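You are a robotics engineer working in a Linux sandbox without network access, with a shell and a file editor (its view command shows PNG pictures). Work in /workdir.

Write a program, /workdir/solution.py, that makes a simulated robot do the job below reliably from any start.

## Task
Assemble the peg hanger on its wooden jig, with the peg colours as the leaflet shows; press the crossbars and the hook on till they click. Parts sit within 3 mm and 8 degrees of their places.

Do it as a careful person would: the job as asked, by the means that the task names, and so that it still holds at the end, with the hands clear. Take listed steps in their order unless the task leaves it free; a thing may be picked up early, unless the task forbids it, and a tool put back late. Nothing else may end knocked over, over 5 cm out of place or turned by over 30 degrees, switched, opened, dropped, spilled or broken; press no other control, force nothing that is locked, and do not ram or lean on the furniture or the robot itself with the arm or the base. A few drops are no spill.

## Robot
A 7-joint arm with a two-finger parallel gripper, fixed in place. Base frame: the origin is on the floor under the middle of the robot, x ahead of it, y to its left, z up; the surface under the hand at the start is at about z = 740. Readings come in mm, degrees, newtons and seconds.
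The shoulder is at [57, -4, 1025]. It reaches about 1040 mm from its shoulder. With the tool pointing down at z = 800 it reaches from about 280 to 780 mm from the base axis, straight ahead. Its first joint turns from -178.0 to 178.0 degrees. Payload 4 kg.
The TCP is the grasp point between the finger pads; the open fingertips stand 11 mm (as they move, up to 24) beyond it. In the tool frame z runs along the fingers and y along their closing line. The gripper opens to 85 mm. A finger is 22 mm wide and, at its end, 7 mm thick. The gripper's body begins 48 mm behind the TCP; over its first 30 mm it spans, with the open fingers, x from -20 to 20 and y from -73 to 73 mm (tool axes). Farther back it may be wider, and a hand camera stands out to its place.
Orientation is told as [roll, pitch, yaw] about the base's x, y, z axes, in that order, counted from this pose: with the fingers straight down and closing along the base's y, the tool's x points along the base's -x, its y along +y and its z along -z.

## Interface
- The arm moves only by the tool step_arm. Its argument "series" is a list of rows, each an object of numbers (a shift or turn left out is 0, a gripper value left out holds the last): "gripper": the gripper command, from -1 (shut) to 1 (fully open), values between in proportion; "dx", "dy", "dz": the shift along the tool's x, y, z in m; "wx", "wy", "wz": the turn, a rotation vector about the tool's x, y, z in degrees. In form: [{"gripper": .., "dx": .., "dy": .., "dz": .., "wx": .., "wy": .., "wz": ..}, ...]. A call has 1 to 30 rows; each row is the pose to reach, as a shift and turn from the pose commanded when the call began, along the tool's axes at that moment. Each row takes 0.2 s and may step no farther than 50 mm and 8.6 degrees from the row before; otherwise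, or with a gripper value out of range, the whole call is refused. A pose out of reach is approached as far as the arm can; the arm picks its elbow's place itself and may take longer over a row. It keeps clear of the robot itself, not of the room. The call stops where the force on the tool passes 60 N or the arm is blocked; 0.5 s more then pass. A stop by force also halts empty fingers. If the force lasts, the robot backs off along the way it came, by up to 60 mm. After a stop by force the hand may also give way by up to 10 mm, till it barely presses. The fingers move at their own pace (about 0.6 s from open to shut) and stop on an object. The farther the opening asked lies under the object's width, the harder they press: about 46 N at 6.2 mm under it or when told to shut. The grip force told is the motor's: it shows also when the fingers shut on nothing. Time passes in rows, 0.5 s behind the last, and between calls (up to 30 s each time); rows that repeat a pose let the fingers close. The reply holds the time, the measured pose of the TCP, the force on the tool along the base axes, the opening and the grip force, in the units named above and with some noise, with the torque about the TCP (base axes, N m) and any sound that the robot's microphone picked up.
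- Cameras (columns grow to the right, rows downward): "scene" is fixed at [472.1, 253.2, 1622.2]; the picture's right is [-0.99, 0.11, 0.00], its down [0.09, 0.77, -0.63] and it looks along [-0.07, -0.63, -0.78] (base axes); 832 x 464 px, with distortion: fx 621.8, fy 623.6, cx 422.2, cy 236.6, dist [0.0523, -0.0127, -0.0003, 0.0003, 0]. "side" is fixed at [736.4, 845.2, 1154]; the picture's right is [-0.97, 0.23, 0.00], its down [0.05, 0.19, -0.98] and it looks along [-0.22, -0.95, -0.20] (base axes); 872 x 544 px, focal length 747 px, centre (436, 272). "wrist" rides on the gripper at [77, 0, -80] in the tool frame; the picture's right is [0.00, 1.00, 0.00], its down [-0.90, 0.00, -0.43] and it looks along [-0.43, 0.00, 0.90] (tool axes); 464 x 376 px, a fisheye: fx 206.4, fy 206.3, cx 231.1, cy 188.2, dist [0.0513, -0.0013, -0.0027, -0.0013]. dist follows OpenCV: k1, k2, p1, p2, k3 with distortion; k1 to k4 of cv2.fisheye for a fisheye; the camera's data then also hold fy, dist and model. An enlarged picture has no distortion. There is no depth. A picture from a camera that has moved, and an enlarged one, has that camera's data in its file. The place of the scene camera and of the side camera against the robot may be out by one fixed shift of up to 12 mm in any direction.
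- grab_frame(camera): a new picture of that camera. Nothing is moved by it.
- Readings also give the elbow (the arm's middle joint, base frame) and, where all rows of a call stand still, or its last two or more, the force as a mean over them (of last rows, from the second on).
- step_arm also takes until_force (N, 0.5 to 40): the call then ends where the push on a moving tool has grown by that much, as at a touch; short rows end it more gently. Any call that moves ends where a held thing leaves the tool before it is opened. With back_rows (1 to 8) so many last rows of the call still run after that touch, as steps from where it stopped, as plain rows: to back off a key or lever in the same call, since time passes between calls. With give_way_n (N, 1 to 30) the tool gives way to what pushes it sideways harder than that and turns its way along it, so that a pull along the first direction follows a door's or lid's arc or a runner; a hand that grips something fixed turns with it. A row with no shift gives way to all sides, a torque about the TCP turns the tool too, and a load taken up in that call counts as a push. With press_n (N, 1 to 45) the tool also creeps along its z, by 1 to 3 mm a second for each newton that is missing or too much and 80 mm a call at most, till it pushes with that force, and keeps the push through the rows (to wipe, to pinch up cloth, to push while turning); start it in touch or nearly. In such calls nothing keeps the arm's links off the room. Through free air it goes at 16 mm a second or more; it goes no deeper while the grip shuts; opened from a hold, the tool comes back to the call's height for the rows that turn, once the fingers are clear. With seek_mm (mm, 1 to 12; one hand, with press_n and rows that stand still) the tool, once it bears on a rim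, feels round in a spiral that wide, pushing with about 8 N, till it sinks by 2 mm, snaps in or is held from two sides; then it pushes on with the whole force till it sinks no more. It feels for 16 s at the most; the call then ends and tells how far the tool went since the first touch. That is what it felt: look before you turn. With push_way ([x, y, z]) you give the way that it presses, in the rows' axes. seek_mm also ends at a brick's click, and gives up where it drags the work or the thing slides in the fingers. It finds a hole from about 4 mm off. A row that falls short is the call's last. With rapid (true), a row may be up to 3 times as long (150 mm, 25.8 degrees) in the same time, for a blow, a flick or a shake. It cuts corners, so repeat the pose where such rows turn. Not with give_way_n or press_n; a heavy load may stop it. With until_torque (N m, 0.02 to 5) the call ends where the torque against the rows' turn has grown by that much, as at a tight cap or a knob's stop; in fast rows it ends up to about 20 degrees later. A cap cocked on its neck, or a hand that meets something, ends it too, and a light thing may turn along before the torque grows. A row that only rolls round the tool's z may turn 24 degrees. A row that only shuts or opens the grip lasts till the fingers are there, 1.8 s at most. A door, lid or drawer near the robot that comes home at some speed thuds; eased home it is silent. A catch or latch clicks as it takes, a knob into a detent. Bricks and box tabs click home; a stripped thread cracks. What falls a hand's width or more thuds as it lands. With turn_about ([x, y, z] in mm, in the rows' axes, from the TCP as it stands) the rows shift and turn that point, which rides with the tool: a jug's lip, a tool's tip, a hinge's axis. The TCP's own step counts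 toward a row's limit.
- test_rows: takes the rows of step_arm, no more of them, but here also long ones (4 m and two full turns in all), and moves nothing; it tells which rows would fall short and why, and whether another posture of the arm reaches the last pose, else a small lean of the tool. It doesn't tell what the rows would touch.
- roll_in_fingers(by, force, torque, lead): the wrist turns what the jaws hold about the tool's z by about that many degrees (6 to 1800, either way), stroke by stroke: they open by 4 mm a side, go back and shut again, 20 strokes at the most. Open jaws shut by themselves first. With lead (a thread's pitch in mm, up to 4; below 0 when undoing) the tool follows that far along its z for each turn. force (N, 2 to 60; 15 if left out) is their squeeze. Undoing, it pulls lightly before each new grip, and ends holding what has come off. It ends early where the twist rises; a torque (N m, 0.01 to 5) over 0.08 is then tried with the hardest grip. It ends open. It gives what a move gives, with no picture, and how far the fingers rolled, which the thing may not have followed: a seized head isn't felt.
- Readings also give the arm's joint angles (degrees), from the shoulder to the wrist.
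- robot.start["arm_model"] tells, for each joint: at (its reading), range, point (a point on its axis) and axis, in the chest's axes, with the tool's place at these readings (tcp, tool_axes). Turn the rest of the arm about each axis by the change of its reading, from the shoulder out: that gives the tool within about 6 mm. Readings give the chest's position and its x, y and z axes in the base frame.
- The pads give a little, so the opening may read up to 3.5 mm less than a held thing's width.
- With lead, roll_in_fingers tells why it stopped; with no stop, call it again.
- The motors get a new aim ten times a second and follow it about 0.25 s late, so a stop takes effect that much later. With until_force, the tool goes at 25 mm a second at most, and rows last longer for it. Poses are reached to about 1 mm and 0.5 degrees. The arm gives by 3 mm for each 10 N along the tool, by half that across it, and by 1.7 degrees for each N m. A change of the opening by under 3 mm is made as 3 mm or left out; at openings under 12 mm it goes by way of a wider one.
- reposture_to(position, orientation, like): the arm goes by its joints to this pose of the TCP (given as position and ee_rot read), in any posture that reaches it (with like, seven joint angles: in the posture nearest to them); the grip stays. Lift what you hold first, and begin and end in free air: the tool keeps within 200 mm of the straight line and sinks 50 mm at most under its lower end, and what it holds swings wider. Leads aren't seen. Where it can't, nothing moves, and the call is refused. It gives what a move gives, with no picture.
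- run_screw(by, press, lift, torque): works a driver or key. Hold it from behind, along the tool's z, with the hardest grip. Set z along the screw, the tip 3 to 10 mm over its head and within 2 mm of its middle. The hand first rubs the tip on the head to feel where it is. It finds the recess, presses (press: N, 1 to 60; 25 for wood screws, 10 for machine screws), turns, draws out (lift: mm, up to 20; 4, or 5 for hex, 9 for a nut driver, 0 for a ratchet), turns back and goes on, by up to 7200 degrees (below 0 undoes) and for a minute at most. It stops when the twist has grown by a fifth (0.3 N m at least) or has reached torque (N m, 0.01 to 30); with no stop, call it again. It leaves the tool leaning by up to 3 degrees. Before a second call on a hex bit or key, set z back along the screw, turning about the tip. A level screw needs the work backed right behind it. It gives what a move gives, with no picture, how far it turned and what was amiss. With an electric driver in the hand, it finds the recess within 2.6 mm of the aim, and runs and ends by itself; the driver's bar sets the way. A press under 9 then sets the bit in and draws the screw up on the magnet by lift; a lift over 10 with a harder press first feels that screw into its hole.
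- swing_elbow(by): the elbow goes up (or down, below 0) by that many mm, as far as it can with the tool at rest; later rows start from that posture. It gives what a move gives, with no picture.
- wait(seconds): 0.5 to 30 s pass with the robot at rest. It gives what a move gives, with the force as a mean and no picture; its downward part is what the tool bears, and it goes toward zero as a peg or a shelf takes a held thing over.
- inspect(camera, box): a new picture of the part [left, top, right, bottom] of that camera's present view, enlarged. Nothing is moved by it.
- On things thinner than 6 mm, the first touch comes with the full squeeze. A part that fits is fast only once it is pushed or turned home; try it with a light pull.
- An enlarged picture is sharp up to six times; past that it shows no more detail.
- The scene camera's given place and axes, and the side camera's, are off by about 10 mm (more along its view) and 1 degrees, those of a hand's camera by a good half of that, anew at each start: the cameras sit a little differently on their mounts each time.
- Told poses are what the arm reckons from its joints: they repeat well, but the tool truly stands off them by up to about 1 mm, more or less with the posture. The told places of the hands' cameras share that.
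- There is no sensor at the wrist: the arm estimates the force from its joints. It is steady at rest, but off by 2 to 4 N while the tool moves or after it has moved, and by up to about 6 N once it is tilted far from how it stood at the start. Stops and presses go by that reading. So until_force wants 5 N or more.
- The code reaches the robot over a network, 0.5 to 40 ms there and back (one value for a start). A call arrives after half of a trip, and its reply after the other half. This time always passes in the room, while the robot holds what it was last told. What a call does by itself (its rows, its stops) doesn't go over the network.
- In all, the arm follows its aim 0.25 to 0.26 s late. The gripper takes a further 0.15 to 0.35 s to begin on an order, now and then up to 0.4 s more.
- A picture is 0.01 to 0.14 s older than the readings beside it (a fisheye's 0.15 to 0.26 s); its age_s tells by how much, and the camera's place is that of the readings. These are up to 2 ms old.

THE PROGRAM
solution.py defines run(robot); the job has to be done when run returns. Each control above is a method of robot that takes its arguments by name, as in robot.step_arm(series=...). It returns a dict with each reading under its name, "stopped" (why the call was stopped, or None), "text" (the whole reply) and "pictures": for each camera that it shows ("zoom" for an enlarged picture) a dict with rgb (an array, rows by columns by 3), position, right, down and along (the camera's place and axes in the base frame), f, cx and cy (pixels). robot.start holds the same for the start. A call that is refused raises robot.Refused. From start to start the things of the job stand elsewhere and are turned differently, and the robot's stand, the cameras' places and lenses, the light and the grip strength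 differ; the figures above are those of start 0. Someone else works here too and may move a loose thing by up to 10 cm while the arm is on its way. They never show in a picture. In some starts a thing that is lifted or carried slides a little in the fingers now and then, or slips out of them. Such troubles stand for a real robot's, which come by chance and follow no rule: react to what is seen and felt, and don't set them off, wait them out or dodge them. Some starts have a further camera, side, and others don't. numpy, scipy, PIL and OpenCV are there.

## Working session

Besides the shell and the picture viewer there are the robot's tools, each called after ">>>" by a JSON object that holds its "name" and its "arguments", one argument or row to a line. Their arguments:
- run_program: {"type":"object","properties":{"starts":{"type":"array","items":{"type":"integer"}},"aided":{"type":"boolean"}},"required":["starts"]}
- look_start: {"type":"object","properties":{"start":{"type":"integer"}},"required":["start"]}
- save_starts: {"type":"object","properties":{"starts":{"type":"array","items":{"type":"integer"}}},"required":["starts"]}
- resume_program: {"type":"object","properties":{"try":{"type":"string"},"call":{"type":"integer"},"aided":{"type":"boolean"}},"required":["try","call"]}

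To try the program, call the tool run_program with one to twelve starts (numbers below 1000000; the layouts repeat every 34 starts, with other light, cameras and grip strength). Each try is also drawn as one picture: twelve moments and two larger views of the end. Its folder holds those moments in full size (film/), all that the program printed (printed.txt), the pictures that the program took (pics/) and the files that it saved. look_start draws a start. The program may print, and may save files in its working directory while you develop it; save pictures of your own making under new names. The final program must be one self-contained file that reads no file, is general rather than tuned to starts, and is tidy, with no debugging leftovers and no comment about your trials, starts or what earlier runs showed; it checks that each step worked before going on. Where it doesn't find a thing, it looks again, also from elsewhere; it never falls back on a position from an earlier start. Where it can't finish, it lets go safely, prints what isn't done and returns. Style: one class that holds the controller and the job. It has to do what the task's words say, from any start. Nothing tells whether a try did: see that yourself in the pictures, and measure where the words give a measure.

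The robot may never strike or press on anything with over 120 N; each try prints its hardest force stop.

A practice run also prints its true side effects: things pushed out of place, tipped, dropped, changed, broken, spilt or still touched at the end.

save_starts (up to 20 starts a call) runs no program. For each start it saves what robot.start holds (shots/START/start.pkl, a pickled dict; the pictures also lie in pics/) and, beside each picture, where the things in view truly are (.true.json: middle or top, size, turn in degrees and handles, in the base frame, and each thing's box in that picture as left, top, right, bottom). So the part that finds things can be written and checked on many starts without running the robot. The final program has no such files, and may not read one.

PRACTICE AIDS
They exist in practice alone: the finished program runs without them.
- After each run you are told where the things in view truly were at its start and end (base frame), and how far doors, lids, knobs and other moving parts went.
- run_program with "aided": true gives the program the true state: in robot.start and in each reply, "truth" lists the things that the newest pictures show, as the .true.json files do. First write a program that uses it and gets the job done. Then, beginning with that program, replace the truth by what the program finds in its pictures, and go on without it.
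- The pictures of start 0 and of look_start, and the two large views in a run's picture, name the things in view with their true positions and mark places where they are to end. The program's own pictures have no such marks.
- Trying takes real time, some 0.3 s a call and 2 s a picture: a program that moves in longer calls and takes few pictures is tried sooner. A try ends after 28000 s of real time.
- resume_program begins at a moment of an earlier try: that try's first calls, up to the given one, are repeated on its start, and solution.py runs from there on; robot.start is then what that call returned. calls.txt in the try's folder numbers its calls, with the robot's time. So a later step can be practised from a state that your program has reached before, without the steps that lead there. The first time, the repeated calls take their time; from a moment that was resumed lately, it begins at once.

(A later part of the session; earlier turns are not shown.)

```bash
cd /workdir && wc -l src/*.py && cat src/a_models.py src/b_move.py
```

```text
  349 src/a_models.py
  155 src/b_move.py
  212 src/c_see.py
  205 src/d_survey.py
   77 src/e_plan.py
  178 src/f_handle.py
    4 src/z_end.py
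 1180 total
"""Assembles the peg hanger on its wooden jig.

The hand camera is calibrated on the jig, and every part is measured by fitting its outline to
the pictures: where it lies, how it sits in the fingers and where it has ended up.
Lengths are in mm, angles in degrees, poses are 4 x 4 matrices.
"""
import itertools
from types import SimpleNamespace

import cv2
import numpy as np
from numpy.linalg import inv, norm
from scipy.ndimage import gaussian_filter1d
from scipy.spatial.transform import Rotation

X, Y, Z = np.eye(3)


# ---------------------------------------------------------------------------------- geometry

def pose(at=(0, 0, 0), turn=(0, 0, 0)):
    """The pose with this origin and this rotation vector."""
    m = np.eye(4)
    m[:3, :3] = cv2.Rodrigues(np.radians(np.asarray(turn, float)))[0]
    m[:3, 3] = at
    return m


def frame(at, y, z):
    """The pose with this origin and z axis, and with its y axis as near to y as can be."""
    z = unit(z)
    x = unit(np.cross(y, z))
    m = pose(at)
    m[:3, :3] = np.column_stack([x, np.cross(z, x), z])
    return m


def unit(v):
    return np.asarray(v, float) / (norm(v) + 1e-12)


def apply(m, points):
    return np.asarray(points, float) @ m[:3, :3].T + m[:3, 3]


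def turn_of(m):
    return Rotation.from_matrix(m[:3, :3]).as_rotvec(degrees=True)


def nudged(m, step, pivot):
    """m shifted by step[:3] and turned by step[3:6] about the pivot."""
    return pose(pivot + step[:3], step[3:6]) @ pose(-pivot) @ m


def raised(m, height):
    return pose(Z * height) @ m


def backed(tool, distance):
    return tool @ pose(-Z * distance)


def distance(a, b):
    return norm(a[:3, 3] - b[:3, 3])


def angle(a, b, about):
    return np.degrees(np.arctan2(np.cross(a, b) @ about, a @ b))


def slant(direction, reference=Z):
    return np.degrees(np.arccos(np.clip(direction @ reference, -1, 1)))


CORNERS = np.array(list(itertools.product((-1, 1), repeat=3)), float)


def block(x, y, z, bevel=0.0):
    """A box between these limits; a single number stands for plus and minus that much."""
    limits = np.array([(-v, v) if np.isscalar(v) else sorted(v) for v in (x, y, z)], float)
    half, place = np.diff(limits)[:, 0] / 2, pose(limits.mean(1))
    points = np.vstack([CORNERS * (half - bevel * (1 - axis)) for axis in (X, Y, Z)])
    return SimpleNamespace(place=place, half=half, points=apply(place, np.unique(points, axis=0)))


def rod(start, end, radius, bevel=0.0):
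    """A cylinder between two points of the xz plane."""
    start, end = np.array(start, float), np.array(end, float)
    place, reach = frame((start + end) / 2, Y, end - start), norm(end - start) / 2
    rings = {(radius, reach - bevel), (radius - bevel, reach)}
    points = [(r * np.cos(a), r * np.sin(a), side * h) for r, h in rings for side in (-1, 1)
              for a in np.radians(np.arange(0, 360, 15))]
    return SimpleNamespace(place=place, half=np.array([radius, radius, reach]),
                           points=apply(place, points))


def boxes(solids, m=np.eye(4), grow=0.0):
    """The solids' bounding boxes at pose m, a row each: middle, half sizes and the three axes."""
    rows = []
    for solid in solids:
        place = m @ solid.place
        rows.append(np.vstack([place[:3, 3], solid.half + grow, place[:3, :3].T]))
    return np.array(rows).reshape(-1, 5, 3)


NO_BOXES = boxes([])


def moved(m, rows):
    return np.concatenate([apply(m, rows[:, :1]), rows[:, 1:2], rows[:, 2:] @ m[:3, :3].T], 1)


def corners(rows):
    return rows[:, :1] + (CORNERS * rows[:, 1:2]) @ rows[:, 2:]


def gap(first, second, most=25.0):
    """A lower bound of the distance between two sets of boxes; negative where they overlap."""
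    spans = [np.einsum("ni,nij->nj", rows[:, 1], abs(rows[:, 2:])) for rows in (first, second)]
    apart = abs(first[:, None, 0] - second[None, :, 0]) - spans[0][:, None] - spans[1][None]
    i, j = np.nonzero(apart.max(2) < most)
    if not len(i):
        return most
    a, b = first[i], second[j]
    crossed = np.cross(a[:, 2:, None], b[:, None, 2:]).reshape(-1, 9, 3)
    axes = np.concatenate([a[:, 2:], b[:, 2:], crossed], 1)
    length = norm(axes, axis=2)
    room = abs(np.einsum("nkj,nj->nk", axes, a[:, 0] - b[:, 0]))
    for rows in (a, b):
        room -= np.einsum("nki,ni->nk", abs(axes @ rows[:, 2:].transpose(0, 2, 1)), rows[:, 1])
    room = np.where(length > 1e-3, room / np.maximum(length, 1e-3), -np.inf)
    return min(most, room.max(1).min())


def hidden(eye, points, rows):
    """Which points have one of the boxes between them and the eye."""
    start = np.einsum("nij,nj->ni", rows[:, 2:], eye - rows[:, 0])[:, None]
    way = (points - eye) @ rows[:, 2:].transpose(0, 2, 1) + 1e-9
    a, b = (-rows[:, 1:2] - start) / way, (rows[:, 1:2] - start) / way
    enter, leave = np.minimum(a, b).max(2), np.maximum(a, b).min(2)
    return ((enter < leave) & (leave > 0) & (enter < 1 - 2.5 / norm(points - eye, axis=1))).any(0)


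def space(low, high, step=(2.5, 2.5, 4)):
    """A block of space, cut into cells."""
    return SimpleNamespace(origin=pose(low), step=np.array(step, float),
                           size=[int(n) + 1 for n in np.subtract(high, low) / step])


# ---------------------------------------------------------------------------------- the robot

TOOL_DOWN = np.diag([-1.0, 1, -1, 1])
MOUNT = frame((77, 0, -80), (-0.9029, 0, -0.4299), (-0.4299, 0, 0.9029))
UPPER_ARM, FOREARM, HAND_LENGTH = 421.0, 314.5, 309.5
PAD_WIDTH = 22.0
TABLE_HEIGHT = 740.0
HOVER, RELEASE = 70.0, 8.0
TILTS = (0, 10, -10, 20, -20, 32, -32, 42, -42, 48, -48)


def tip_reach(opening):
    """How far the fingertips stand beyond the TCP."""
    return np.sqrt(57.15 ** 2 - (opening / 2 - 5.5) ** 2) - 33.1


def finger_boxes(opening):
    tip, face = tip_reach(opening), opening / 2
    solids = [block(20, max(68, min(face + 46, 73)), (-82, -48))]
    for side in (-1, 1):
        for width, inner, outer, near, far in ((11, 0, 7.5, 0, 38), (8, 7.5, 14.5, 6, 40),
                                               (19.5, 0.5, 31, 38, 58), (19.5, 0.5, 46, 52, 72)):
            limits = side * (face + inner), side * min(face + outer, 73)
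            solids.append(block(width, limits, (tip - far, tip - near)))
    return boxes(solids)


HAND_BOXES = boxes([block(22, 46, (-105, -80)), block(41, 41, (-250, -102)),
                    block(58, 58, (-360, -250)), block((-58, -30), 18, (-124, -80)),
                    block((50, 107), 21, (-124, -79)), block((39, 90), 48, (-169, -139))])


# ---------------------------------------------------------------------------------- the things

def shape(name, colour, solids, on=(), off=(), rests=(), variants=(), sites=(), **traits):
    """What is known of a kind of thing.

    on and off are points that do and don't show its colour, rests the ways that it comes to lie,
    variants the poses that look alike from afar, and sites the places where it can be gripped.
    """
    points = np.vstack([solid.points for solid in solids])
    kind = SimpleNamespace(name=name, colour=colour, solids=solids, points=points,
                           boxes=boxes(solids), middle=(points.min(0) + points.max(0)) / 2,
                           on=np.array(on, float), off=np.array(off, float), sites=sites,
                           rests=[pose(turn=turn) for turn in rests or [(0, 0, 0)]],
                           variants=[np.eye(4), *variants], likes=[np.eye(4), pose(turn=Z * 180)],
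                           top_face_only=False, clicks=False)
    vars(kind).update(traits)
    return kind


def site(at, across, width, depth, cost=0.0, spare=10.0, most_tilt=90):
    """A grip about a point: the closing line, and how far the pads reach down past the point."""
    return SimpleNamespace(at=np.array(at, float), across=unit(across), width=width, depth=depth,
                           cost=cost, opening=width + spare, most_tilt=most_tilt)


def gripping(m, grip):
    """The tool pose for a grip on a thing at m: a site, either way round, leaning by some tilt."""
    site, tilt = grip.site, np.radians(max(abs(grip.tilt), 0.01))
    sign = -1 if grip.tilt < 0 else 1
    upright = frame(apply(m, site.at), m[:3, :3] @ site.across * grip.side, -Z)
    chord = min(site.depth / (np.sin(tilt) * np.cos(tilt)), PAD_WIDTH / np.cos(tilt))
    corner = (-sign * (chord / 2 - site.depth * np.tan(tilt)), 0, site.depth)
    return (upright @ pose(corner, Y * grip.tilt)
            @ pose((sign * PAD_WIDTH / 2, 0, -tip_reach(site.width))))


def rested(kind, m, floor):
    """The pose nearest to m in which the thing lies on a floor of that height."""
    ups = [m[:3, :3] @ turn[:3, :3] @ rest[2, :3] for rest in kind.rests for turn in kind.likes]
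    up = min(ups, key=slant)
    m = spun(apply(m, kind.middle), unit(np.cross(up, Z)) * slant(up)) @ m
    return raised(m, floor - apply(m, kind.points)[:, 2].min())


def spun(about, turn):
    return pose(about, turn) @ pose(-np.array(about, float))


def grid(xs, ys, zs):
    return list(itertools.product(xs, ys, zs))


BAR_PLACES = (75, 0, -75)
PEG_PLACES = (-68, -33, 33, 68)
CRADLE_FLOOR, SPINE_HEIGHT, BAR_HEIGHT, PEG_SHANK = 70.0, 10.0, 8.0, 57.0

JIG = shape(
    "jig", "wood",
    [block(125.8, 60, (8, 8.1))]
    + [block((x - 7.9, x + 7.9), (y - 4.9, y + 4.9), (8, 80), 0.5)
       for x in BAR_PLACES for y in (-50.5, 50.5)]
    + [block((side * 98.6, side * 119.2), 12.4, (8, 77.8)) for side in (-1, 1)],
    on=grid(range(-115, 116, 46), (-52, 0, 52), [8]),
    off=grid(range(-115, 116, 46), (-72, 72), [8]) + grid((-140, 140), (-45, 0, 45), [8]))
JIG_BOXES = np.vstack([JIG.boxes[1:7], boxes(
    [block(126, 60, (0, 8)), block(11.5, 83, (0, 4.5))]
    + [block((side * 98.5, side * 119.3), 12.5, (8, CRADLE_FLOOR)) for side in (-1, 1)]
    + [block((side * 98.5, side * 119.3), (edge * 8.3, edge * 12.5), (CRADLE_FLOOR, 78))
       for side in (-1, 1) for edge in (-1, 1)])])

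SOCKETS = grid((-60, -20, 20, 60), (-40, 0, 40), [6])
RACK = shape(
    "rack", "pegs", [block((x - 8, x + 8), (y - 6, y + 6), (63, 72), 0.6) for x, y, _ in SOCKETS],
    on=[(x, y, 70) for x, y, _ in SOCKETS], off=grid((-40, 0, 40), (-20, 20), [70]))
RACK_BOXES = boxes([block(80, (-100, 60), (0, 6))]
                   + [block((x - 9, x + 9), (y - 8, y + 8), (6, 31)) for x, y, _ in SOCKETS])

LEAFLET = shape(
    "leaflet", "white", [block(210, (-0.1, 0), (0, 305))],
    on=grid(np.linspace(-205, 205, 15), [0], [4.6]),
    off=grid(range(-200, 201, 50), [7], [0.6]) + grid((-216, -221, 216, 221), [0], [4.6]),
    rests=[(30, 0, 0)], middle=np.zeros(3))
PANEL_MIDDLE, PANEL_SCALE = np.array([-101, 0, 45]), 0.41

SPINE = shape(
    "spine", "teal",
    [block(115, 8, (0, SPINE_HEIGHT), 0.3), rod((0, 0, 17), (0, 0, 29), 2, 0.6)]
    + [block((x - 3, x + 3), 5, (9, 17.5), 0.6) for x in BAR_PLACES],
    on=grid(np.linspace(-110, 110, 12), [0], [8]),
    off=grid(range(-100, 101, 50), (-16, 16), [8]) + grid((-123, 123), (-3, 0, 3), [8]),
    rests=[(0, 0, 0), (90, 0, 0), (-90, 0, 0)], entry=8.0,
    variants=[spun((0, 0, 7), X * roll) for roll in (90, -90)],
    sites=[site((x, 0, 5), Y, 16, 3, abs(x) / 8) for x in (0, -25, 25, -50, 50, -75, 75)])

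CROSSBAR = shape(
    "crossbar", "white", [block(85, 9.5, (0, BAR_HEIGHT))],
    on=grid((-80, 80, -56, 56, -46, 46, -21, 21, -12, 12), [0], [7]),
    off=grid(range(-70, 71, 35), (-16, 16), [7]) + grid((-92, 92, *PEG_PLACES), [0], [7]),
    rests=[(0, 0, 0)], top_face_only=True, entry=19.0, clicks=True, shoulder=BAR_HEIGHT,
    sites=[site((x, 0, 4), Y, 19, 2, abs(x) / 2) for x in (0, -20, 20, -50, 50)])


def peg_shape(colour):
    return shape(
        colour + " peg", colour,
        [block(8, 6, (PEG_SHANK, 66), 0.6), block(5, 4, (0, PEG_SHANK + 1))],
        on=grid([0], [0], (62, 30, 54, 46, 38)),
        off=grid((-14, 14), [0], [62]) + grid([0], (-13, 13), [62]),
        rests=[(0, 0, 0), (-88, 0, 0), (0, 87, 0)], entry=PEG_SHANK,
        variants=[spun((0, 0, 33), Z * turn) for turn in (90, 45, -45)],
        sites=[site((0, 0, 61.5), Y, 12, 2.5, 0, 9), site((0, 0, 61.5), X, 16, 2.5, 10, 9)])


RING, RING_RADIUS, WIRE_RADIUS = Z * 51.5, 18.0, 3.0


def ring_ray(degrees):
    return X * np.sin(np.radians(degrees)) + Z * np.cos(np.radians(degrees))


WIRE = [Z * 17, Z * 27] + [RING + RING_RADIUS * ring_ray(a) for a in np.linspace(-115, 110, 8)]
HOOK = shape(
    "hook", "teal",
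    [rod((0, 0, 0), (0, 0, 18), 8, 0.3)]
    + [rod(a, b, WIRE_RADIUS) for a, b in zip(WIRE, WIRE[1:])],
    on=[Z * 9, WIRE[5], Z * 3, Z * 15, (WIRE[1] + WIRE[2]) / 2] + WIRE[1:],
    off=[RING, RING + 8 * Z, RING - 8 * X, Z * -7, Z * 80, (13, 0, 29), (-14, 0, 23)],
    rests=[(0, 0, 0), (95, 0, 0), (-95, 0, 0)], likes=[np.eye(4)], entry=11.0, clicks=True,
    shoulder=18.0,
    sites=[site(Z * 10, X, 16, 6), site(Z * 17, X, 16, 7, 2), site(Z * 24, Y, 6, 4.5, 0, 16)]
    + [site(RING + 15.6 * ring_ray(a), ring_ray(a), 11, depth, 20 - depth, 8, 32)
       for a in range(-75, 76, 15) for depth in (2.4, 5)])
PEGS = {colour: peg_shape(colour) for colour in ("red", "yellow", "blue")}
PARTS = {kind.name: (kind, count) for kind, count
         in [(CROSSBAR, 3), (SPINE, 1), (HOOK, 1)] + [(peg, 4) for peg in PEGS.values()]}

# How far a pose may be off, in shifts and turns, for a thing that lies flat and for any other.
RESTING, LOOSE = (4, 4, 0.05, 0.1, 0.1, 5), (3, 3, 2, 5, 5, 5)
IN_FINGERS = (3, 0.5, 0.7, 0.7, 2, 0.7)


def Thing(kind, m, spread):
    return SimpleNamespace(kind=kind, pose=m, spread=spread, seated=False)


def colour_map(rgb, colour):
    """How much each pixel looks like that colour, from 0 to 1."""
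    if colour == "pegs":
        return np.max([colour_map(rgb, name) for name in PEGS], axis=0)
    r, g, b = cv2.split(cv2.GaussianBlur(rgb, (0, 0), 0.7))
    top = np.maximum(np.maximum(r, g), b) + 12
    if colour == "white":
        low = np.minimum(np.minimum(r, g), b)
        return np.clip((low / max(np.percentile(low, 99), 150) - 0.35) / 0.45, 0, 1)
    if colour == "wood":
        return np.clip((g - b - abs(r + b - 2 * g) / 2 - 8) / 20, 0, 1)
    lead, low, high = {
        "teal": (np.minimum(g, b) - r - abs(g - b), 0.12, 0.36),
        "red": (r - np.maximum(g, b), 0.34, 0.52),
        "yellow": (np.minimum(r, g) - b, 0.34, 0.52),
        "blue": (b - np.maximum(r, g), 0.16, 0.36),
        "brown": (r - b, 0.10, 0.22)}[colour]
    return np.clip((lead / top - low) / (high - low), 0, 1)


class Trouble(Exception):
    """A step did not go as planned."""



class Assembler:
    """The controller of the arm, and the job that it does.

    Poses are kept in the jig's frame: its origin is on the table under the middle of the jig,
    x runs to the left along the spine and y toward the robot.
    """

    def __init__(self, robot):
        self.robot, self.mount, self.balance = robot, MOUNT, np.ones(3, np.float32)
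        self.origin = pose(Z * TABLE_HEIGHT)
        joints = robot.start["arm_model"]["point"]
        self.shoulder = np.add(robot.start["chest position"], (*joints[0][:2], joints[1][2]))
        self.fixtures, self.things = {}, []
        self.table = self.leaflet = self.rack = self.held = self.grip = None
        self.clicked, self.held_width = False, 0.0
        self.note(robot.start)

    # ------------------------------------------------------------------------------ moving

    def note(self, reply):
        """Takes over the readings of a reply."""
        tool = pose(reply["position"])
        tool[:3, :3] = Rotation.from_euler("xyz", reply["ee_rot"], degrees=True).as_matrix()
        self.tool = inv(self.origin) @ tool @ TOOL_DOWN
        self.joints, self.opening = reply["joint angles"], reply["opening"]
        self.push = reply["wrist_force"][2]
        self.clicked |= "click" in reply["text"].lower()
        return reply["stopped"]

    def step(self, poses, opening=None, **options):
        """Leads the tool through the poses; tells why it was stopped, if it was."""
        for first in range(0, len(poses), 20):
            rows = []
            for m in poses[first:first + 20]:
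                local = inv(self.tool) @ m
                values = [*local[:3, 3] / 1000, *turn_of(local)]
                rows.append(dict(zip(("dx", "dy", "dz", "wx", "wy", "wz"), map(float, values))))
                if opening is not None:
                    rows[-1]["gripper"] = float(np.clip(opening / 42.5 - 1, -1, 1))
            stopped = self.note(self.robot.step_arm(series=rows, **options))
            if stopped or distance(self.tool, m) > 25:
                return stopped or "fell short"
        return None

    def posture(self, tool):
        """The arm at a tool pose, elbow up: its bearing and span, the wrist's bend and its roll."""
        tool = self.origin @ tool
        line = tool[:3, 3] - tool[:3, 2] * HAND_LENGTH - self.shoulder
        span = norm(line)
        along = (UPPER_ARM ** 2 - FOREARM ** 2 + span ** 2) / (2 * span)
        up = unit(Z * span ** 2 - line * line[2]) * np.sqrt(max(UPPER_ARM ** 2 - along ** 2, 0))
        forearm = unit(line * (1 - along / span) - up)
        bend_axis = forearm @ tool[:3, :2]
        return SimpleNamespace(bearing=np.degrees(np.arctan2(line[1], line[0])), span=span,
                               bend=slant(forearm, tool[:3, 2]),
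                               roll=np.degrees(np.arctan2(bend_axis[1], bend_axis[0])))

    def reaches(self, tool):
        arm = self.posture(tool)
        return arm.span < 727 and 15 < arm.bend < 112 and abs(arm.roll) < 165

    def drawn_in(self, tool):
        """The tool pose, shifted toward the robot as far as the arm needs."""
        inward = unit((apply(inv(self.origin), self.shoulder) - tool[:3, 3]) * (1, 1, 0))
        while self.posture(tool).span > 720 and norm((self.origin @ tool)[:2, 3]) > 350:
            tool = pose(inward * 10) @ tool
        return tool

    def line(self, start, end, stride=42.0):
        """Poses from start to end, turning the way round that the last joint allows."""
        leans = [unit(np.cross(-Z, m[:3, 2])) * slant(m[:3, 2], -Z) for m in (start, end)]
        yaws = [angle(Y, (pose(turn=-lean) @ m)[:3, 1], Z) for lean, m in zip(leans, (start, end))]
        arms = [self.posture(m) for m in (start, end)]
        turn = yaws[1] - yaws[0]
        allowed = arms[1].roll + arms[1].bearing - arms[0].roll - arms[0].bearing
        if norm(turn_of(inv(start) @ end)) < 10:
            allowed = 0
        turn += 360 * round((allowed - turn) / 360)
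        count = max(distance(start, end) / stride,
                    (abs(turn) + norm(leans[1] - leans[0])) / min(7.0, stride / 3))
        return [pose(start[:3, 3] * (1 - t) + end[:3, 3] * t, leans[0] * (1 - t) + leans[1] * t)
                @ pose(turn=Z * (yaws[0] + turn * t)) @ TOOL_DOWN
                for t in np.linspace(0, 1, int(count) + 2)[1:]]

    def obstacles(self, *but):
        things = [moved(thing.pose, thing.kind.boxes) for thing in self.things
                  if not any(thing is other for other in (self.held, *but))]
        return np.vstack([NO_BOXES, *self.fixtures.values(), *things])

    def body(self, opening):
        """The hand with what it holds, as boxes in the tool's frame."""
        held = moved(self.grip, self.held.kind.boxes) if self.held else NO_BOXES
        return np.vstack([HAND_BOXES, finger_boxes(opening), held])

    def travel(self, target, opening=None):
        """Takes the hand up, over everything and down to a pose in free air."""
        body, obstacles = self.body(max(self.opening, opening or 0)), self.obstacles()
        headroom = 15 + max([95] + [apply(thing.pose, thing.kind.points)[:, 2].max()
                                    for thing in self.things if thing is not self.held])

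        def aloft(tool, shift):
            lowest = corners(moved(tool, body))[..., 2].min()
            return self.drawn_in(pose(shift) @ raised(tool, max(0, headroom - lowest)))

        def path(stops, stride):
            return [m for a, b in zip([self.tool] + stops, stops) if not np.allclose(a, b)
                    for m in self.line(a, b, stride) + [b]]

        def room(poses):
            return min([12] + [gap(moved(m, body), obstacles) for m in poses])

        up, over = aloft(self.tool, Z * 0), aloft(target, Z * 0)
        routes = [[up, over, target]] + [
            [up, aloft(up, shift), aloft(over, shift), over, target]
            for shift in ((0, 0, 40), (0, 70, 20), (0, 150, 50), (80, 150, 50))]
        enough = room([self.tool, target]) - 1
        route = max(routes, key=lambda stops: min(enough, room(path(stops, 18))))
        if room(path(route, 18)) < min(enough, 1):
            raise Trouble("no free way for the hand")
        stopped = self.step(path(route, 42) + [target], opening)
        if stopped:
            raise Trouble(f"the arm was stopped on its way ({stopped})")
        self.settle(target, 1.5)

    def settle(self, target, tolerance=0.15):
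        """Moves straight to a pose nearby and corrects what is left of the error."""
        for _ in range(4):
            if (distance(self.tool, target) < tolerance
                    and norm(turn_of(inv(self.tool) @ target)) < tolerance):
                return
            if self.step(self.line(self.tool, target, 20) + [target]):
                break
        if distance(self.tool, target) > max(2.0, tolerance):
            raise Trouble("the arm does not reach its aim")

    def feel(self, target, stride=2.0):
        """Moves slowly and straight to the target; tells whether something was met on the way."""
        return bool(self.step(self.line(self.tool, target, stride) + [target], until_force=8))

    def set_fingers(self, opening):
        self.step([self.tool] * 4, opening)

    def straighten(self, target):
        """Goes to a pose by the joints if the arm is in an awkward posture."""
        if max(abs(self.joints[2]), abs(self.joints[4])) < 65 and self.joints[1] > 0 \
                and abs(self.joints[6] - self.posture(self.tool).roll) < 60 \
                and self.reaches(self.tool):
            return
        arm, goal = self.posture(target), self.origin @ target @ TOOL_DOWN
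        self.note(self.robot.reposture_to(
            position=goal[:3, 3].tolist(),
            orientation=Rotation.from_matrix(goal[:3, :3]).as_euler("xyz", degrees=True).tolist(),
            like=[float(v) for v in (arm.bearing, 25, 0, 70, 0, arm.bend, arm.roll)]))
```

```bash
cd /workdir && cat src/c_see.py src/d_survey.py
```

```text
    # ------------------------------------------------------------------------------ seeing

    def view_of(self, picture, on_hand=True):
        """A picture with its camera; a hand picture keeps the pose of the tool instead."""
        camera = inv(self.origin) @ frame(picture["position"], picture["down"], picture["along"])
        view = SimpleNamespace(rgb=picture["rgb"] * self.balance, f=picture["f"], maps={},
                               centre=np.array([picture["cx"], picture["cy"]]), camera=camera,
                               tool=None, opening=self.opening)
        if on_hand:
            view.tool = camera @ inv(MOUNT)
            view.tool[:3, 3] = self.tool[:3, 3]
        return view

    def camera_of(self, view):
        return view.camera if view.tool is None else view.tool @ self.mount

    @staticmethod
    def pixels(view, seen):
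        """Where points given in the camera's frame fall in the picture."""
        return seen[..., :2] / np.maximum(seen[..., 2:], 1) * view.f + view.centre

    @staticmethod
    def coloured(view, colour):
        if colour not in view.maps:
            view.maps[colour] = colour_map(view.rgb, colour)
        return view.maps[colour]

    def look(self, points, margin=8.0):
        """An enlarged hand picture that takes in these points and a margin round them."""
        lens = self.robot.start["pictures"]["wrist"]
        height, width = lens["rgb"].shape[:2]
        points = (np.asarray(points)[:, None] + CORNERS * margin).reshape(-1, 3)
        seen = apply(inv(self.tool @ self.mount), points)
        off_axis = np.maximum(norm(seen[:, :2], axis=1), 1e-6)
        theta = np.minimum(np.arctan2(off_axis, seen[:, 2]), np.radians(50))
        spots = seen[:, :2] * (lens["f"] * theta * (1 + lens["dist"][0] * theta ** 2)
                               / off_axis)[:, None] + (lens["cx"], lens["cy"])
        middle, half = (spots.min(0) + spots.max(0)) / 2, np.maximum(np.ptp(spots, axis=0) / 2, 30)
        box = np.clip([*(middle - half), *(middle + half)], 0, [width, height] * 2)
        reply = self.robot.inspect(camera="wrist", box=[int(v) for v in box])
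        return self.view_of(reply["pictures"]["zoom"])

    def outline(self, kind, m, view, screens):
        """Points on the thing's visible outline, their pixels and their outward directions."""
        camera = self.camera_of(view)
        to_camera = inv(camera) @ m
        pieces = []
        for solid in kind.solids:
            points = solid.points
            if kind.top_face_only:
                axis = abs(m[2, :3]).argmax()
                points = points[(points[:, axis] - kind.middle[axis]) * m[2, axis] > 0]
            seen = apply(to_camera, points)
            if seen[:, 2].min() < 20:
                continue
            spots = self.pixels(view, seen)
            order = cv2.convexHull(spots.astype(np.float32), returnPoints=False)[:, 0]
            sides = np.roll(spots[order], -1, 0) - spots[order]
            lengths = norm(sides, axis=1) + 1e-9
            outward = sides[:, ::-1] * (1, -1) / lengths[:, None]
            marks = np.arange(1.0, lengths.sum(), max(4.0, lengths.sum() / 400))
            side = np.searchsorted(np.cumsum(lengths), marks)
            share = ((marks - np.cumsum(lengths)[side]) / lengths[side] + 1)[:, None]
            samples = points[order][side] * (1 - share) + points[np.roll(order, -1)][side] * share
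            pieces.append((samples, outward[side], outward, (outward * spots[order]).sum(1)))
        if not pieces:
            return np.zeros((0, 3)), np.zeros((0, 2)), np.zeros((0, 2))
        points, normals = (np.vstack([piece[k] for piece in pieces]) for k in (0, 1))
        spots = self.pixels(view, apply(to_camera, points))
        keep = ((spots > 4) & (spots < np.array(view.rgb.shape[1::-1]) - 5)).all(1)
        for _, _, outward, offsets in pieces:
            keep &= ((spots + 2 * normals) @ outward.T - offsets).max(1) > 0
        if view.tool is not None:
            screens = np.vstack([screens, moved(view.tool, finger_boxes(view.opening))])
        keep[keep] = ~hidden(camera[:3, 3], apply(m, points[keep]), screens)
        return points[keep], spots[keep], normals[keep]

    def edges(self, view, colour, spots, normals, reach):
        """Looks across an outline for the edge where the colour ends; gives offset and success."""
        steps = np.arange(-reach - 4, reach + 4.1, 0.5, dtype=np.float32)
        across = spots[:, None] + normals[:, None] * steps[:, None]
        along = (normals[:, ::-1] * (1, -1))[:, None]

        def profile(image):
            return sum(cv2.remap(image, (across + k * along).astype(np.float32), None,
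                                 cv2.INTER_LINEAR, borderMode=cv2.BORDER_REPLICATE)
                       for k in (-1.5, 0, 1.5)) / 3

        slope = 2 * norm(gaussian_filter1d(profile(view.rgb), 1.6, axis=1, order=1), axis=2)
        share = profile(self.coloured(view, colour))
        drop = share[:, 2:-14] - share[:, 14:-2]
        before, peak, after = slope[:, 7:-9], slope[:, 8:-8], slope[:, 9:-7]
        is_edge = (peak >= before) & (peak > after) & (peak > 3) & (drop > 0.15)
        merit = is_edge * np.sqrt(peak) * drop * (1 - 0.5 * abs(steps[8:-8]) / reach)
        best = np.arange(len(spots)), merit.argmax(1)
        bend = np.minimum(before[best] - 2 * peak[best] + after[best], -1e-6)
        return steps[8:-8][best[1]] + (before[best] - after[best]) / (4 * bend), merit[best] > 0

    def fit(self, kind, guess, views, spread, screens, reach=5.0, axes=np.eye(4), calibrate=False):
        """Fits the thing's outline to the views; gives its pose and how well they bear it out.

        That support is the share of the outline that lies on edges, in the weakest direction.
        spread tells how far the guess may be off, in shifts and turns along the given axes.
        With calibrate, the camera's place on the hand is fitted too.
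        """
        local, mount = inv(axes) @ guess, self.mount
        pivot = apply(local, kind.middle)
        spread = np.array([*spread, 0.3] + [6, 6, 6, 0.7, 0.7, 0.7] * calibrate, float)

        def place(x):
            if calibrate:
                self.mount = mount @ pose(x[7:10], x[10:])
            return axes @ nudged(local, x, pivot)

        def misses(x, found):
            m = place(x)
            return np.concatenate([
                ((self.pixels(view, apply(inv(self.camera_of(view)) @ m, points)) - targets)
                 * normals).sum(1) + x[6] for view, points, targets, normals, _ in found])

        x, support = np.zeros(len(spread)), 0.0
        for span in np.geomspace(reach, 0.6, 3 + int(np.log2(reach))):
            m, found, total = place(x), [], np.eye(2)
            for view in views:
                points, spots, normals = self.outline(kind, m, view, screens)
                if len(points) < 8:
                    continue
                scale = view.f / np.median(apply(inv(self.camera_of(view)) @ m, points)[:, 2])
                offsets, good = self.edges(view, kind.colour, spots, normals,
                                           int(max(3, span * scale)))
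                targets = spots + normals * offsets[:, None]
                found.append((view, points[good], targets[good], normals[good],
                              np.full(good.sum(), max(scale, 2.5))))
                total += normals.T @ normals
            if sum(len(entry[1]) for entry in found) < 15:
                return place(np.zeros(len(spread))), 0.0
            scales = np.concatenate([entry[4] for entry in found])
            for width in (span / 2, span / 4, span / 4):
                miss = misses(x, found)
                slopes = np.column_stack([(misses(x + 0.01 * step, found) - miss) / 0.01
                                          for step in np.eye(len(x))])
                weights = 1 / (1 + (miss / scales / width) ** 2) / (0.4 * scales) ** 2
                x -= np.linalg.solve((slopes.T * weights) @ slopes + np.diag(spread ** -2),
                                     (slopes.T * weights) @ miss + x / spread ** 2)
            borne = np.vstack([entry[3] for entry in found])[abs(misses(x, found)) < 0.5 * scales]
            support = np.linalg.eigvals(inv(total) @ borne.T @ borne).real.min()
        return place(x), support

    def evidence(self, views, colour, area, masked=()):
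        """For each cell of a area, the share of the views that show that colour there."""
        votes, voters = np.zeros((2, *area.size[::-1]), np.float32)
        for view in views:
            to_camera = inv(self.camera_of(view))
            clear = np.ones(view.rgb.shape[:2], np.float32)
            fingers = [] if view.tool is None else moved(view.tool, finger_boxes(view.opening))
            for box in corners(np.array([*fingers, *masked]).reshape(-1, 5, 3)):
                spots = np.clip(self.pixels(view, apply(to_camera, box)), -9000, 9000)
                cv2.fillConvexPoly(clear, cv2.convexHull(spots.astype(np.int32)), 0)
            lens = np.array([[view.f, 0, view.centre[0]], [0, view.f, view.centre[1]], [0, 0, 1]])
            cells = lens @ (to_camera @ area.origin)[:3] * (*area.step, 1)
            layers = np.dstack([self.coloured(view, colour) * clear, clear])
            for level in range(area.size[2]):
                plane = np.column_stack([cells[:, :2], cells[:, 3] + level * cells[:, 2]])
                flat = cv2.warpPerspective(layers, plane, tuple(area.size[:2]),
                                           flags=cv2.INTER_LINEAR | cv2.WARP_INVERSE_MAP)
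                votes[level] += flat[..., 0]
                voters[level] += flat[..., 1]
        return votes / np.maximum(voters, min(len(views), 1.6))

    @staticmethod
    def best_match(kind, volume, area, turns):
        """The pose at which the thing's colour pattern fits the evidence best, and its score.

        turns lists orientations, each with a handicap; lying on the table earns a small bonus.
        """
        cells = np.argwhere(volume > 0.55)[:, ::-1]
        cells = cells[::max(1, len(cells) // 30000)]
        limit = np.array(area.size) - 1

        def sample(spots):
            inside = np.clip(spots, 0, limit)
            return volume[inside[..., 2], inside[..., 1], inside[..., 0]]

        best = -1.0, None
        for turn, handicap in turns:
            on, off = (np.rint(apply(turn, points - kind.on[0]) / area.step).astype(int)
                       for points in (kind.on, kind.off))
            left = cells[sample(cells + on[1]) > 0.3]
            left = left[sample(left + on[-1]) > 0.2]
            if not len(left):
                continue
            scores = (sample(left[:, None] + on).mean(1) - 0.7 * sample(left[:, None] + off).mean(1)
                      - handicap)
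            lowest = left[:, 2] * area.step[2] + apply(turn, kind.points - kind.on[0])[:, 2].min()
            scores -= 0.06 * (lowest > 9) + 0.03 * np.maximum(-lowest - 4, 0)
            k = scores.argmax()
            if scores[k] > best[0]:
                best = scores[k], area.origin @ pose(left[k] * area.step) @ turn @ pose(-kind.on[0])
        return best

    @staticmethod
    def turns_of(kind, leans=(0,)):
        """The orientations in which to search for a thing."""
        long_axis = np.eye(3)[np.ptp(kind.points, axis=0).argmax()]
        turns = []
        for rest in kind.rests:
            hinge = unit(np.cross(apply(rest, long_axis), Z))
            for lean in leans if hinge.any() else (0,):
                turns += [(pose(turn=Z * yaw) @ pose(turn=hinge * lean) @ rest, 0.08 * (lean != 0))
                          for yaw in range(0, 360, 5)]
        return turns

    # ------------------------------------------------------------------------------ surveying

    def look_from(self, eye, heading, lean, points=None):
        """Takes the camera to a place and looks at the points, or else at all that lies below."""
        tool = pose(turn=Z * heading) @ TOOL_DOWN @ pose(turn=Y * lean)
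        tool[:3, 3] = eye - apply(tool, MOUNT[:3, 3])
        self.travel(self.drawn_in(tool), 85)
        if points is None:
            points = (self.tool @ MOUNT)[:3, 3] * (1, 1, 0) + grid((-190, 190), (-190, 190), [0])
        return self.look(points)

    def spot_jig(self, view, area):
        """Moves the frame to the jig if the view shows it."""
        volume = self.evidence([view], "wood", area)
        score, m = self.best_match(JIG, volume, area, self.turns_of(JIG))
        if score < 0.5:
            return False
        m[2, 3] = 0
        if (apply(inv(self.origin), self.shoulder) - m[:3, 3]) @ m[:3, 1] < 0:
            m = m @ pose(turn=Z * 180)
        self.move_frame(m)
        return True

    def balance_white(self, view):
        """Takes the colour cast out of later pictures; the brightest thing in view is paper."""
        pixels = view.rgb.reshape(-1, 3)
        pixels = pixels[pixels.max(1) < 250]
        level = pixels.min(1)
        white = np.median(pixels[level >= np.percentile(level, 92)], axis=0)
        self.balance = np.clip(white.mean() / white, 0.8, 1.25).astype(np.float32)

    def move_frame(self, m):
        self.origin, self.tool = self.origin @ m, inv(m) @ self.tool

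    def find_jig(self):
        """Finds the jig, makes it the frame of all poses and calibrates the hand camera on it."""
        around = space((-300, -950, 8), (950, 950, 8), (5, 5, 5))
        ahead = [pose((400, 0, 330), Z * 180) @ TOOL_DOWN]
        for bearing in (None, -45, 0, 45, -90, 90):
            if bearing is None:
                view = self.view_of(self.robot.start["pictures"]["scene"], on_hand=False)
            else:
                tool = pose(turn=Z * bearing) @ ahead[0] @ pose(turn=Y * 25)
                self.straighten(tool)
                self.travel(tool, 85)
                view = self.look(apply(tool, grid((-300, 100), (-350, 350), [350])))
            if self.spot_jig(view, around):
                break
        else:
            raise Trouble("the jig is not to be seen")
        self.fixtures["leaflet"] = boxes([block(300, (-20, 0), (0, 320))], pose(Y * -70, X * 30))
        self.straighten(pose((0, 190, 330), Z * 90) @ TOOL_DOWN)
        view = self.look_from((0, 60, 380), 90, 15, grid((-200, 200), (-140, 140), [0]))
        if not self.spot_jig(view, space((-250, -200, 8), (250, 200, 8), (2.5, 2.5, 5))):
            raise Trouble("the jig is not where it seemed to be")
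        self.fixtures["jig"] = JIG_BOXES
        self.balance_white(view)
        views = [self.look_from(eye, heading, lean, JIG.points) for eye, heading, lean in (
            ((0, 10, 310), 90, 15), ((-15, 20, 240), 0, 25), ((-95, 20, 225), 0, -12),
            ((0, -30, 235), 90, 0), ((95, 20, 225), 180, -12), ((15, 20, 240), 180, 25))]
        m, support = self.fit(JIG, np.eye(4), views, (10, 10, 8, 0.01, 0.01, 3), NO_BOXES, 16,
                              calibrate=True)
        if support < 0.55:
            raise Trouble("the jig cannot be measured")
        self.move_frame(m)

    def overview(self, shift=(0, 0, 0)):
        """Pictures that together show the whole table."""
        return [self.look_from(np.add(eye, shift), 90, 25) for eye in (
            (330, 60, 330), (380, -130, 330), (200, -70, 330), (130, 70, 330), (-40, -70, 330),
            (-110, 70, 330), (-200, -120, 330), (-330, -140, 330), (-310, 60, 330))]

    def find_table(self, views):
        """Measures the table top; walls stand along its far side and its right end."""
        area = space((-520, -400, 0), (640, 260, 0), (4, 4, 4))
        top = self.evidence(views, "brown", area)[0] > 0.5
        columns, rows = (np.flatnonzero(top.mean(axis) > 0.16) for axis in (0, 1))
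        if min(len(columns), len(rows)) < 60:
            raise Trouble("the table cannot be made out")
        self.table = apply(area.origin, [(4 * columns[k], 4 * rows[k], 0) for k in (0, -1)])[:, :2]
        x, y = self.table[0]
        self.fixtures["walls"] = boxes([block((x - 100, x), 1500, (0, 900)),
                                        block(1500, (y - 100, y), (0, 900))])

    def find_leaflet(self, views):
        area = space((-420, -260, 4), (420, -40, 4), (3, 3, 4))
        turns = [(pose(turn=Z * yaw) @ LEAFLET.rests[0], 0) for yaw in range(-20, 21)]
        score, m = self.best_match(LEAFLET, self.evidence(views, "white", area), area, turns)
        if score < 0.4:
            raise Trouble("the leaflet is not to be seen")
        m[2, 3] = 0
        self.leaflet = self.fit(LEAFLET, m, views, (10, 6, 0.01, 1, 0.01, 2), JIG_BOXES, 12)[0]
        stand = self.leaflet @ pose(turn=X * -30)
        self.fixtures["leaflet"] = np.vstack([
            boxes([block(212, (-30, 1), (0, 308))], self.leaflet),
            boxes([block(212, (-190, -30), (0, 40)), block(212, (-190, -90), (0, 150))], stand)])

    def read_leaflet(self):
        """The peg colours of the leaflet's view from above, by crossbar and by hole."""
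        places = list(itertools.product(BAR_PLACES, PEG_PLACES))
        marks = apply(self.leaflet, [PANEL_MIDDLE + PANEL_SCALE * np.array([x, 0, -y])
                                     for x, y in places])
        for shift in ((0, 0, 0), (60, 20, 20), (-60, 20, 20)):
            view = self.look_from(marks.mean(0) + (0, 90, 200) + shift, 90, 35, marks)
            maps = [cv2.blur(self.coloured(view, colour), (5, 5)) for colour in PEGS]
            to_camera, readings = inv(self.camera_of(view)), []
            for offset in grid(range(-12, 13), [0], range(-8, 9)):
                spots = self.pixels(view, apply(to_camera, marks + self.leaflet[:3, :3] @ offset))
                columns, rows = np.clip(spots, 0, np.array(maps[0].shape[::-1]) - 1).astype(int).T
                readings.append(np.array([image[rows, columns] for image in maps]))
            reading = max(readings, key=lambda shares: shares.max(0).sum())
            if reading.max(0).min() > 0.3 and (np.bincount(reading.argmax(0)) == 4).all():
                return dict(zip(places, (list(PEGS.values())[k] for k in reading.argmax(0))))
        raise Trouble("the leaflet cannot be read")

    def find_rack(self, views):
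        area = space((*self.table[0], 70), (*self.table[1], 70))
        volume = self.evidence(views, "pegs", area, self.fixtures["leaflet"])
        turns = [(pose(turn=Z * yaw), 0) for yaw in range(-90, 90, 2)]
        score, m = self.best_match(RACK, volume, area, turns)
        if score < 0.5:
            raise Trouble("the rack is not to be seen")
        self.rack = self.fit(RACK, m, views, RESTING, JIG_BOXES)[0]
        self.fixtures["rack"] = moved(self.rack, RACK_BOXES)

    def missing(self, kind):
        return PARTS[kind.name][1] - sum(thing.kind is kind for thing in self.things)

    def floor_under(self, point):
        plates = [(JIG_BOXES[6], 8), (self.fixtures["rack"][0], 6)]
        return max([0] + [height for box, height in plates
                          if (abs(box[2:4] @ (point - box[0])) < box[1, :2]).all()])

    def identify(self, kind, guess, views):
        """Measures a thing from a rough pose; gives it with the support that the views lend it."""
        screens = self.obstacles()
        m, support = max((self.fit(kind, guess @ variant, views, LOOSE, screens)
                          for variant in kind.variants), key=lambda result: result[1])
        flat = rested(kind, m, self.floor_under(apply(m, kind.middle)))
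        if norm(apply(flat, kind.points) - apply(m, kind.points), axis=1).max() < 5:
            flat, flat_support = self.fit(kind, flat, views, RESTING, screens, 3)
            if flat_support > 0.7 * support:
                return Thing(kind, flat, RESTING), support
        return Thing(kind, m, LOOSE), support

    def search(self, kind, volume, area, views):
        """Adds the things of a kind that the evidence shows."""
        def erase(thing):
            for box in corners(boxes(thing.kind.solids, thing.pose, 5)):
                cells = apply(inv(area.origin), box)[:, :2] / area.step[:2]
                cv2.fillConvexPoly(left, cv2.convexHull(np.rint(cells).astype(np.int32)), 0)

        left = np.ones(volume.shape[1:], np.float32)
        for thing in self.things:
            if thing.kind.colour == kind.colour:
                erase(thing)
        for _ in range(self.missing(kind) + 4):
            for leans in ((0,), (0, -8, 8, -16, 16, -26, 26, -40, 40, -60, 60)):
                score, m = self.best_match(kind, volume * left, area, self.turns_of(kind, leans))
                if score > 0.75:
                    break
            if score < 0.3:
                return
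            thing, support = self.identify(kind, m, views)
            erase(thing)
            if support > 0.35:
                self.things.append(thing)
            if not self.missing(kind):
                return

    def find_parts(self, views):
        """Finds all parts that are neither seated nor in the hand."""
        self.things = [thing for thing in self.things if thing.seated or thing is self.held]
        for socket in SOCKETS:
            m = self.rack @ pose(socket)
            head = space(apply(m, (-3, -3, 64)), apply(m, (-3, -3, 64)) + (6, 6, 0))
            share, peg = max(((self.evidence(views, colour, head).mean(), peg)
                              for colour, peg in PEGS.items()), key=lambda result: result[0])
            if share > 0.55 and self.missing(peg):
                self.things.append(Thing(peg, m, RESTING))
        area = space((*self.table[0], 3), (*self.table[1] + (170, 50), 111))
        tall = [*self.fixtures["leaflet"], *JIG.boxes[1:]]
        for kind, _ in PARTS.values():
            if self.missing(kind):
                self.search(kind, self.evidence(views, kind.colour, area, tall), area, views)

    def survey(self):
        """Looks over the whole table, from other places too if something is not found."""
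        for shift in ((0, 0, 0), (45, 35, -30), (-50, -30, -15)):
            views = self.overview(shift)
            try:
                if self.rack is None:
                    self.find_table(views)
                self.find_leaflet(views)
                if self.rack is None:
                    self.find_rack(views)
            except Trouble as trouble:
                print(trouble)
                continue
            self.find_parts(views)
            if not any(self.missing(kind) for kind, _ in PARTS.values()):
                return
        if self.rack is None:
            raise Trouble("the workplace cannot be made out")
```

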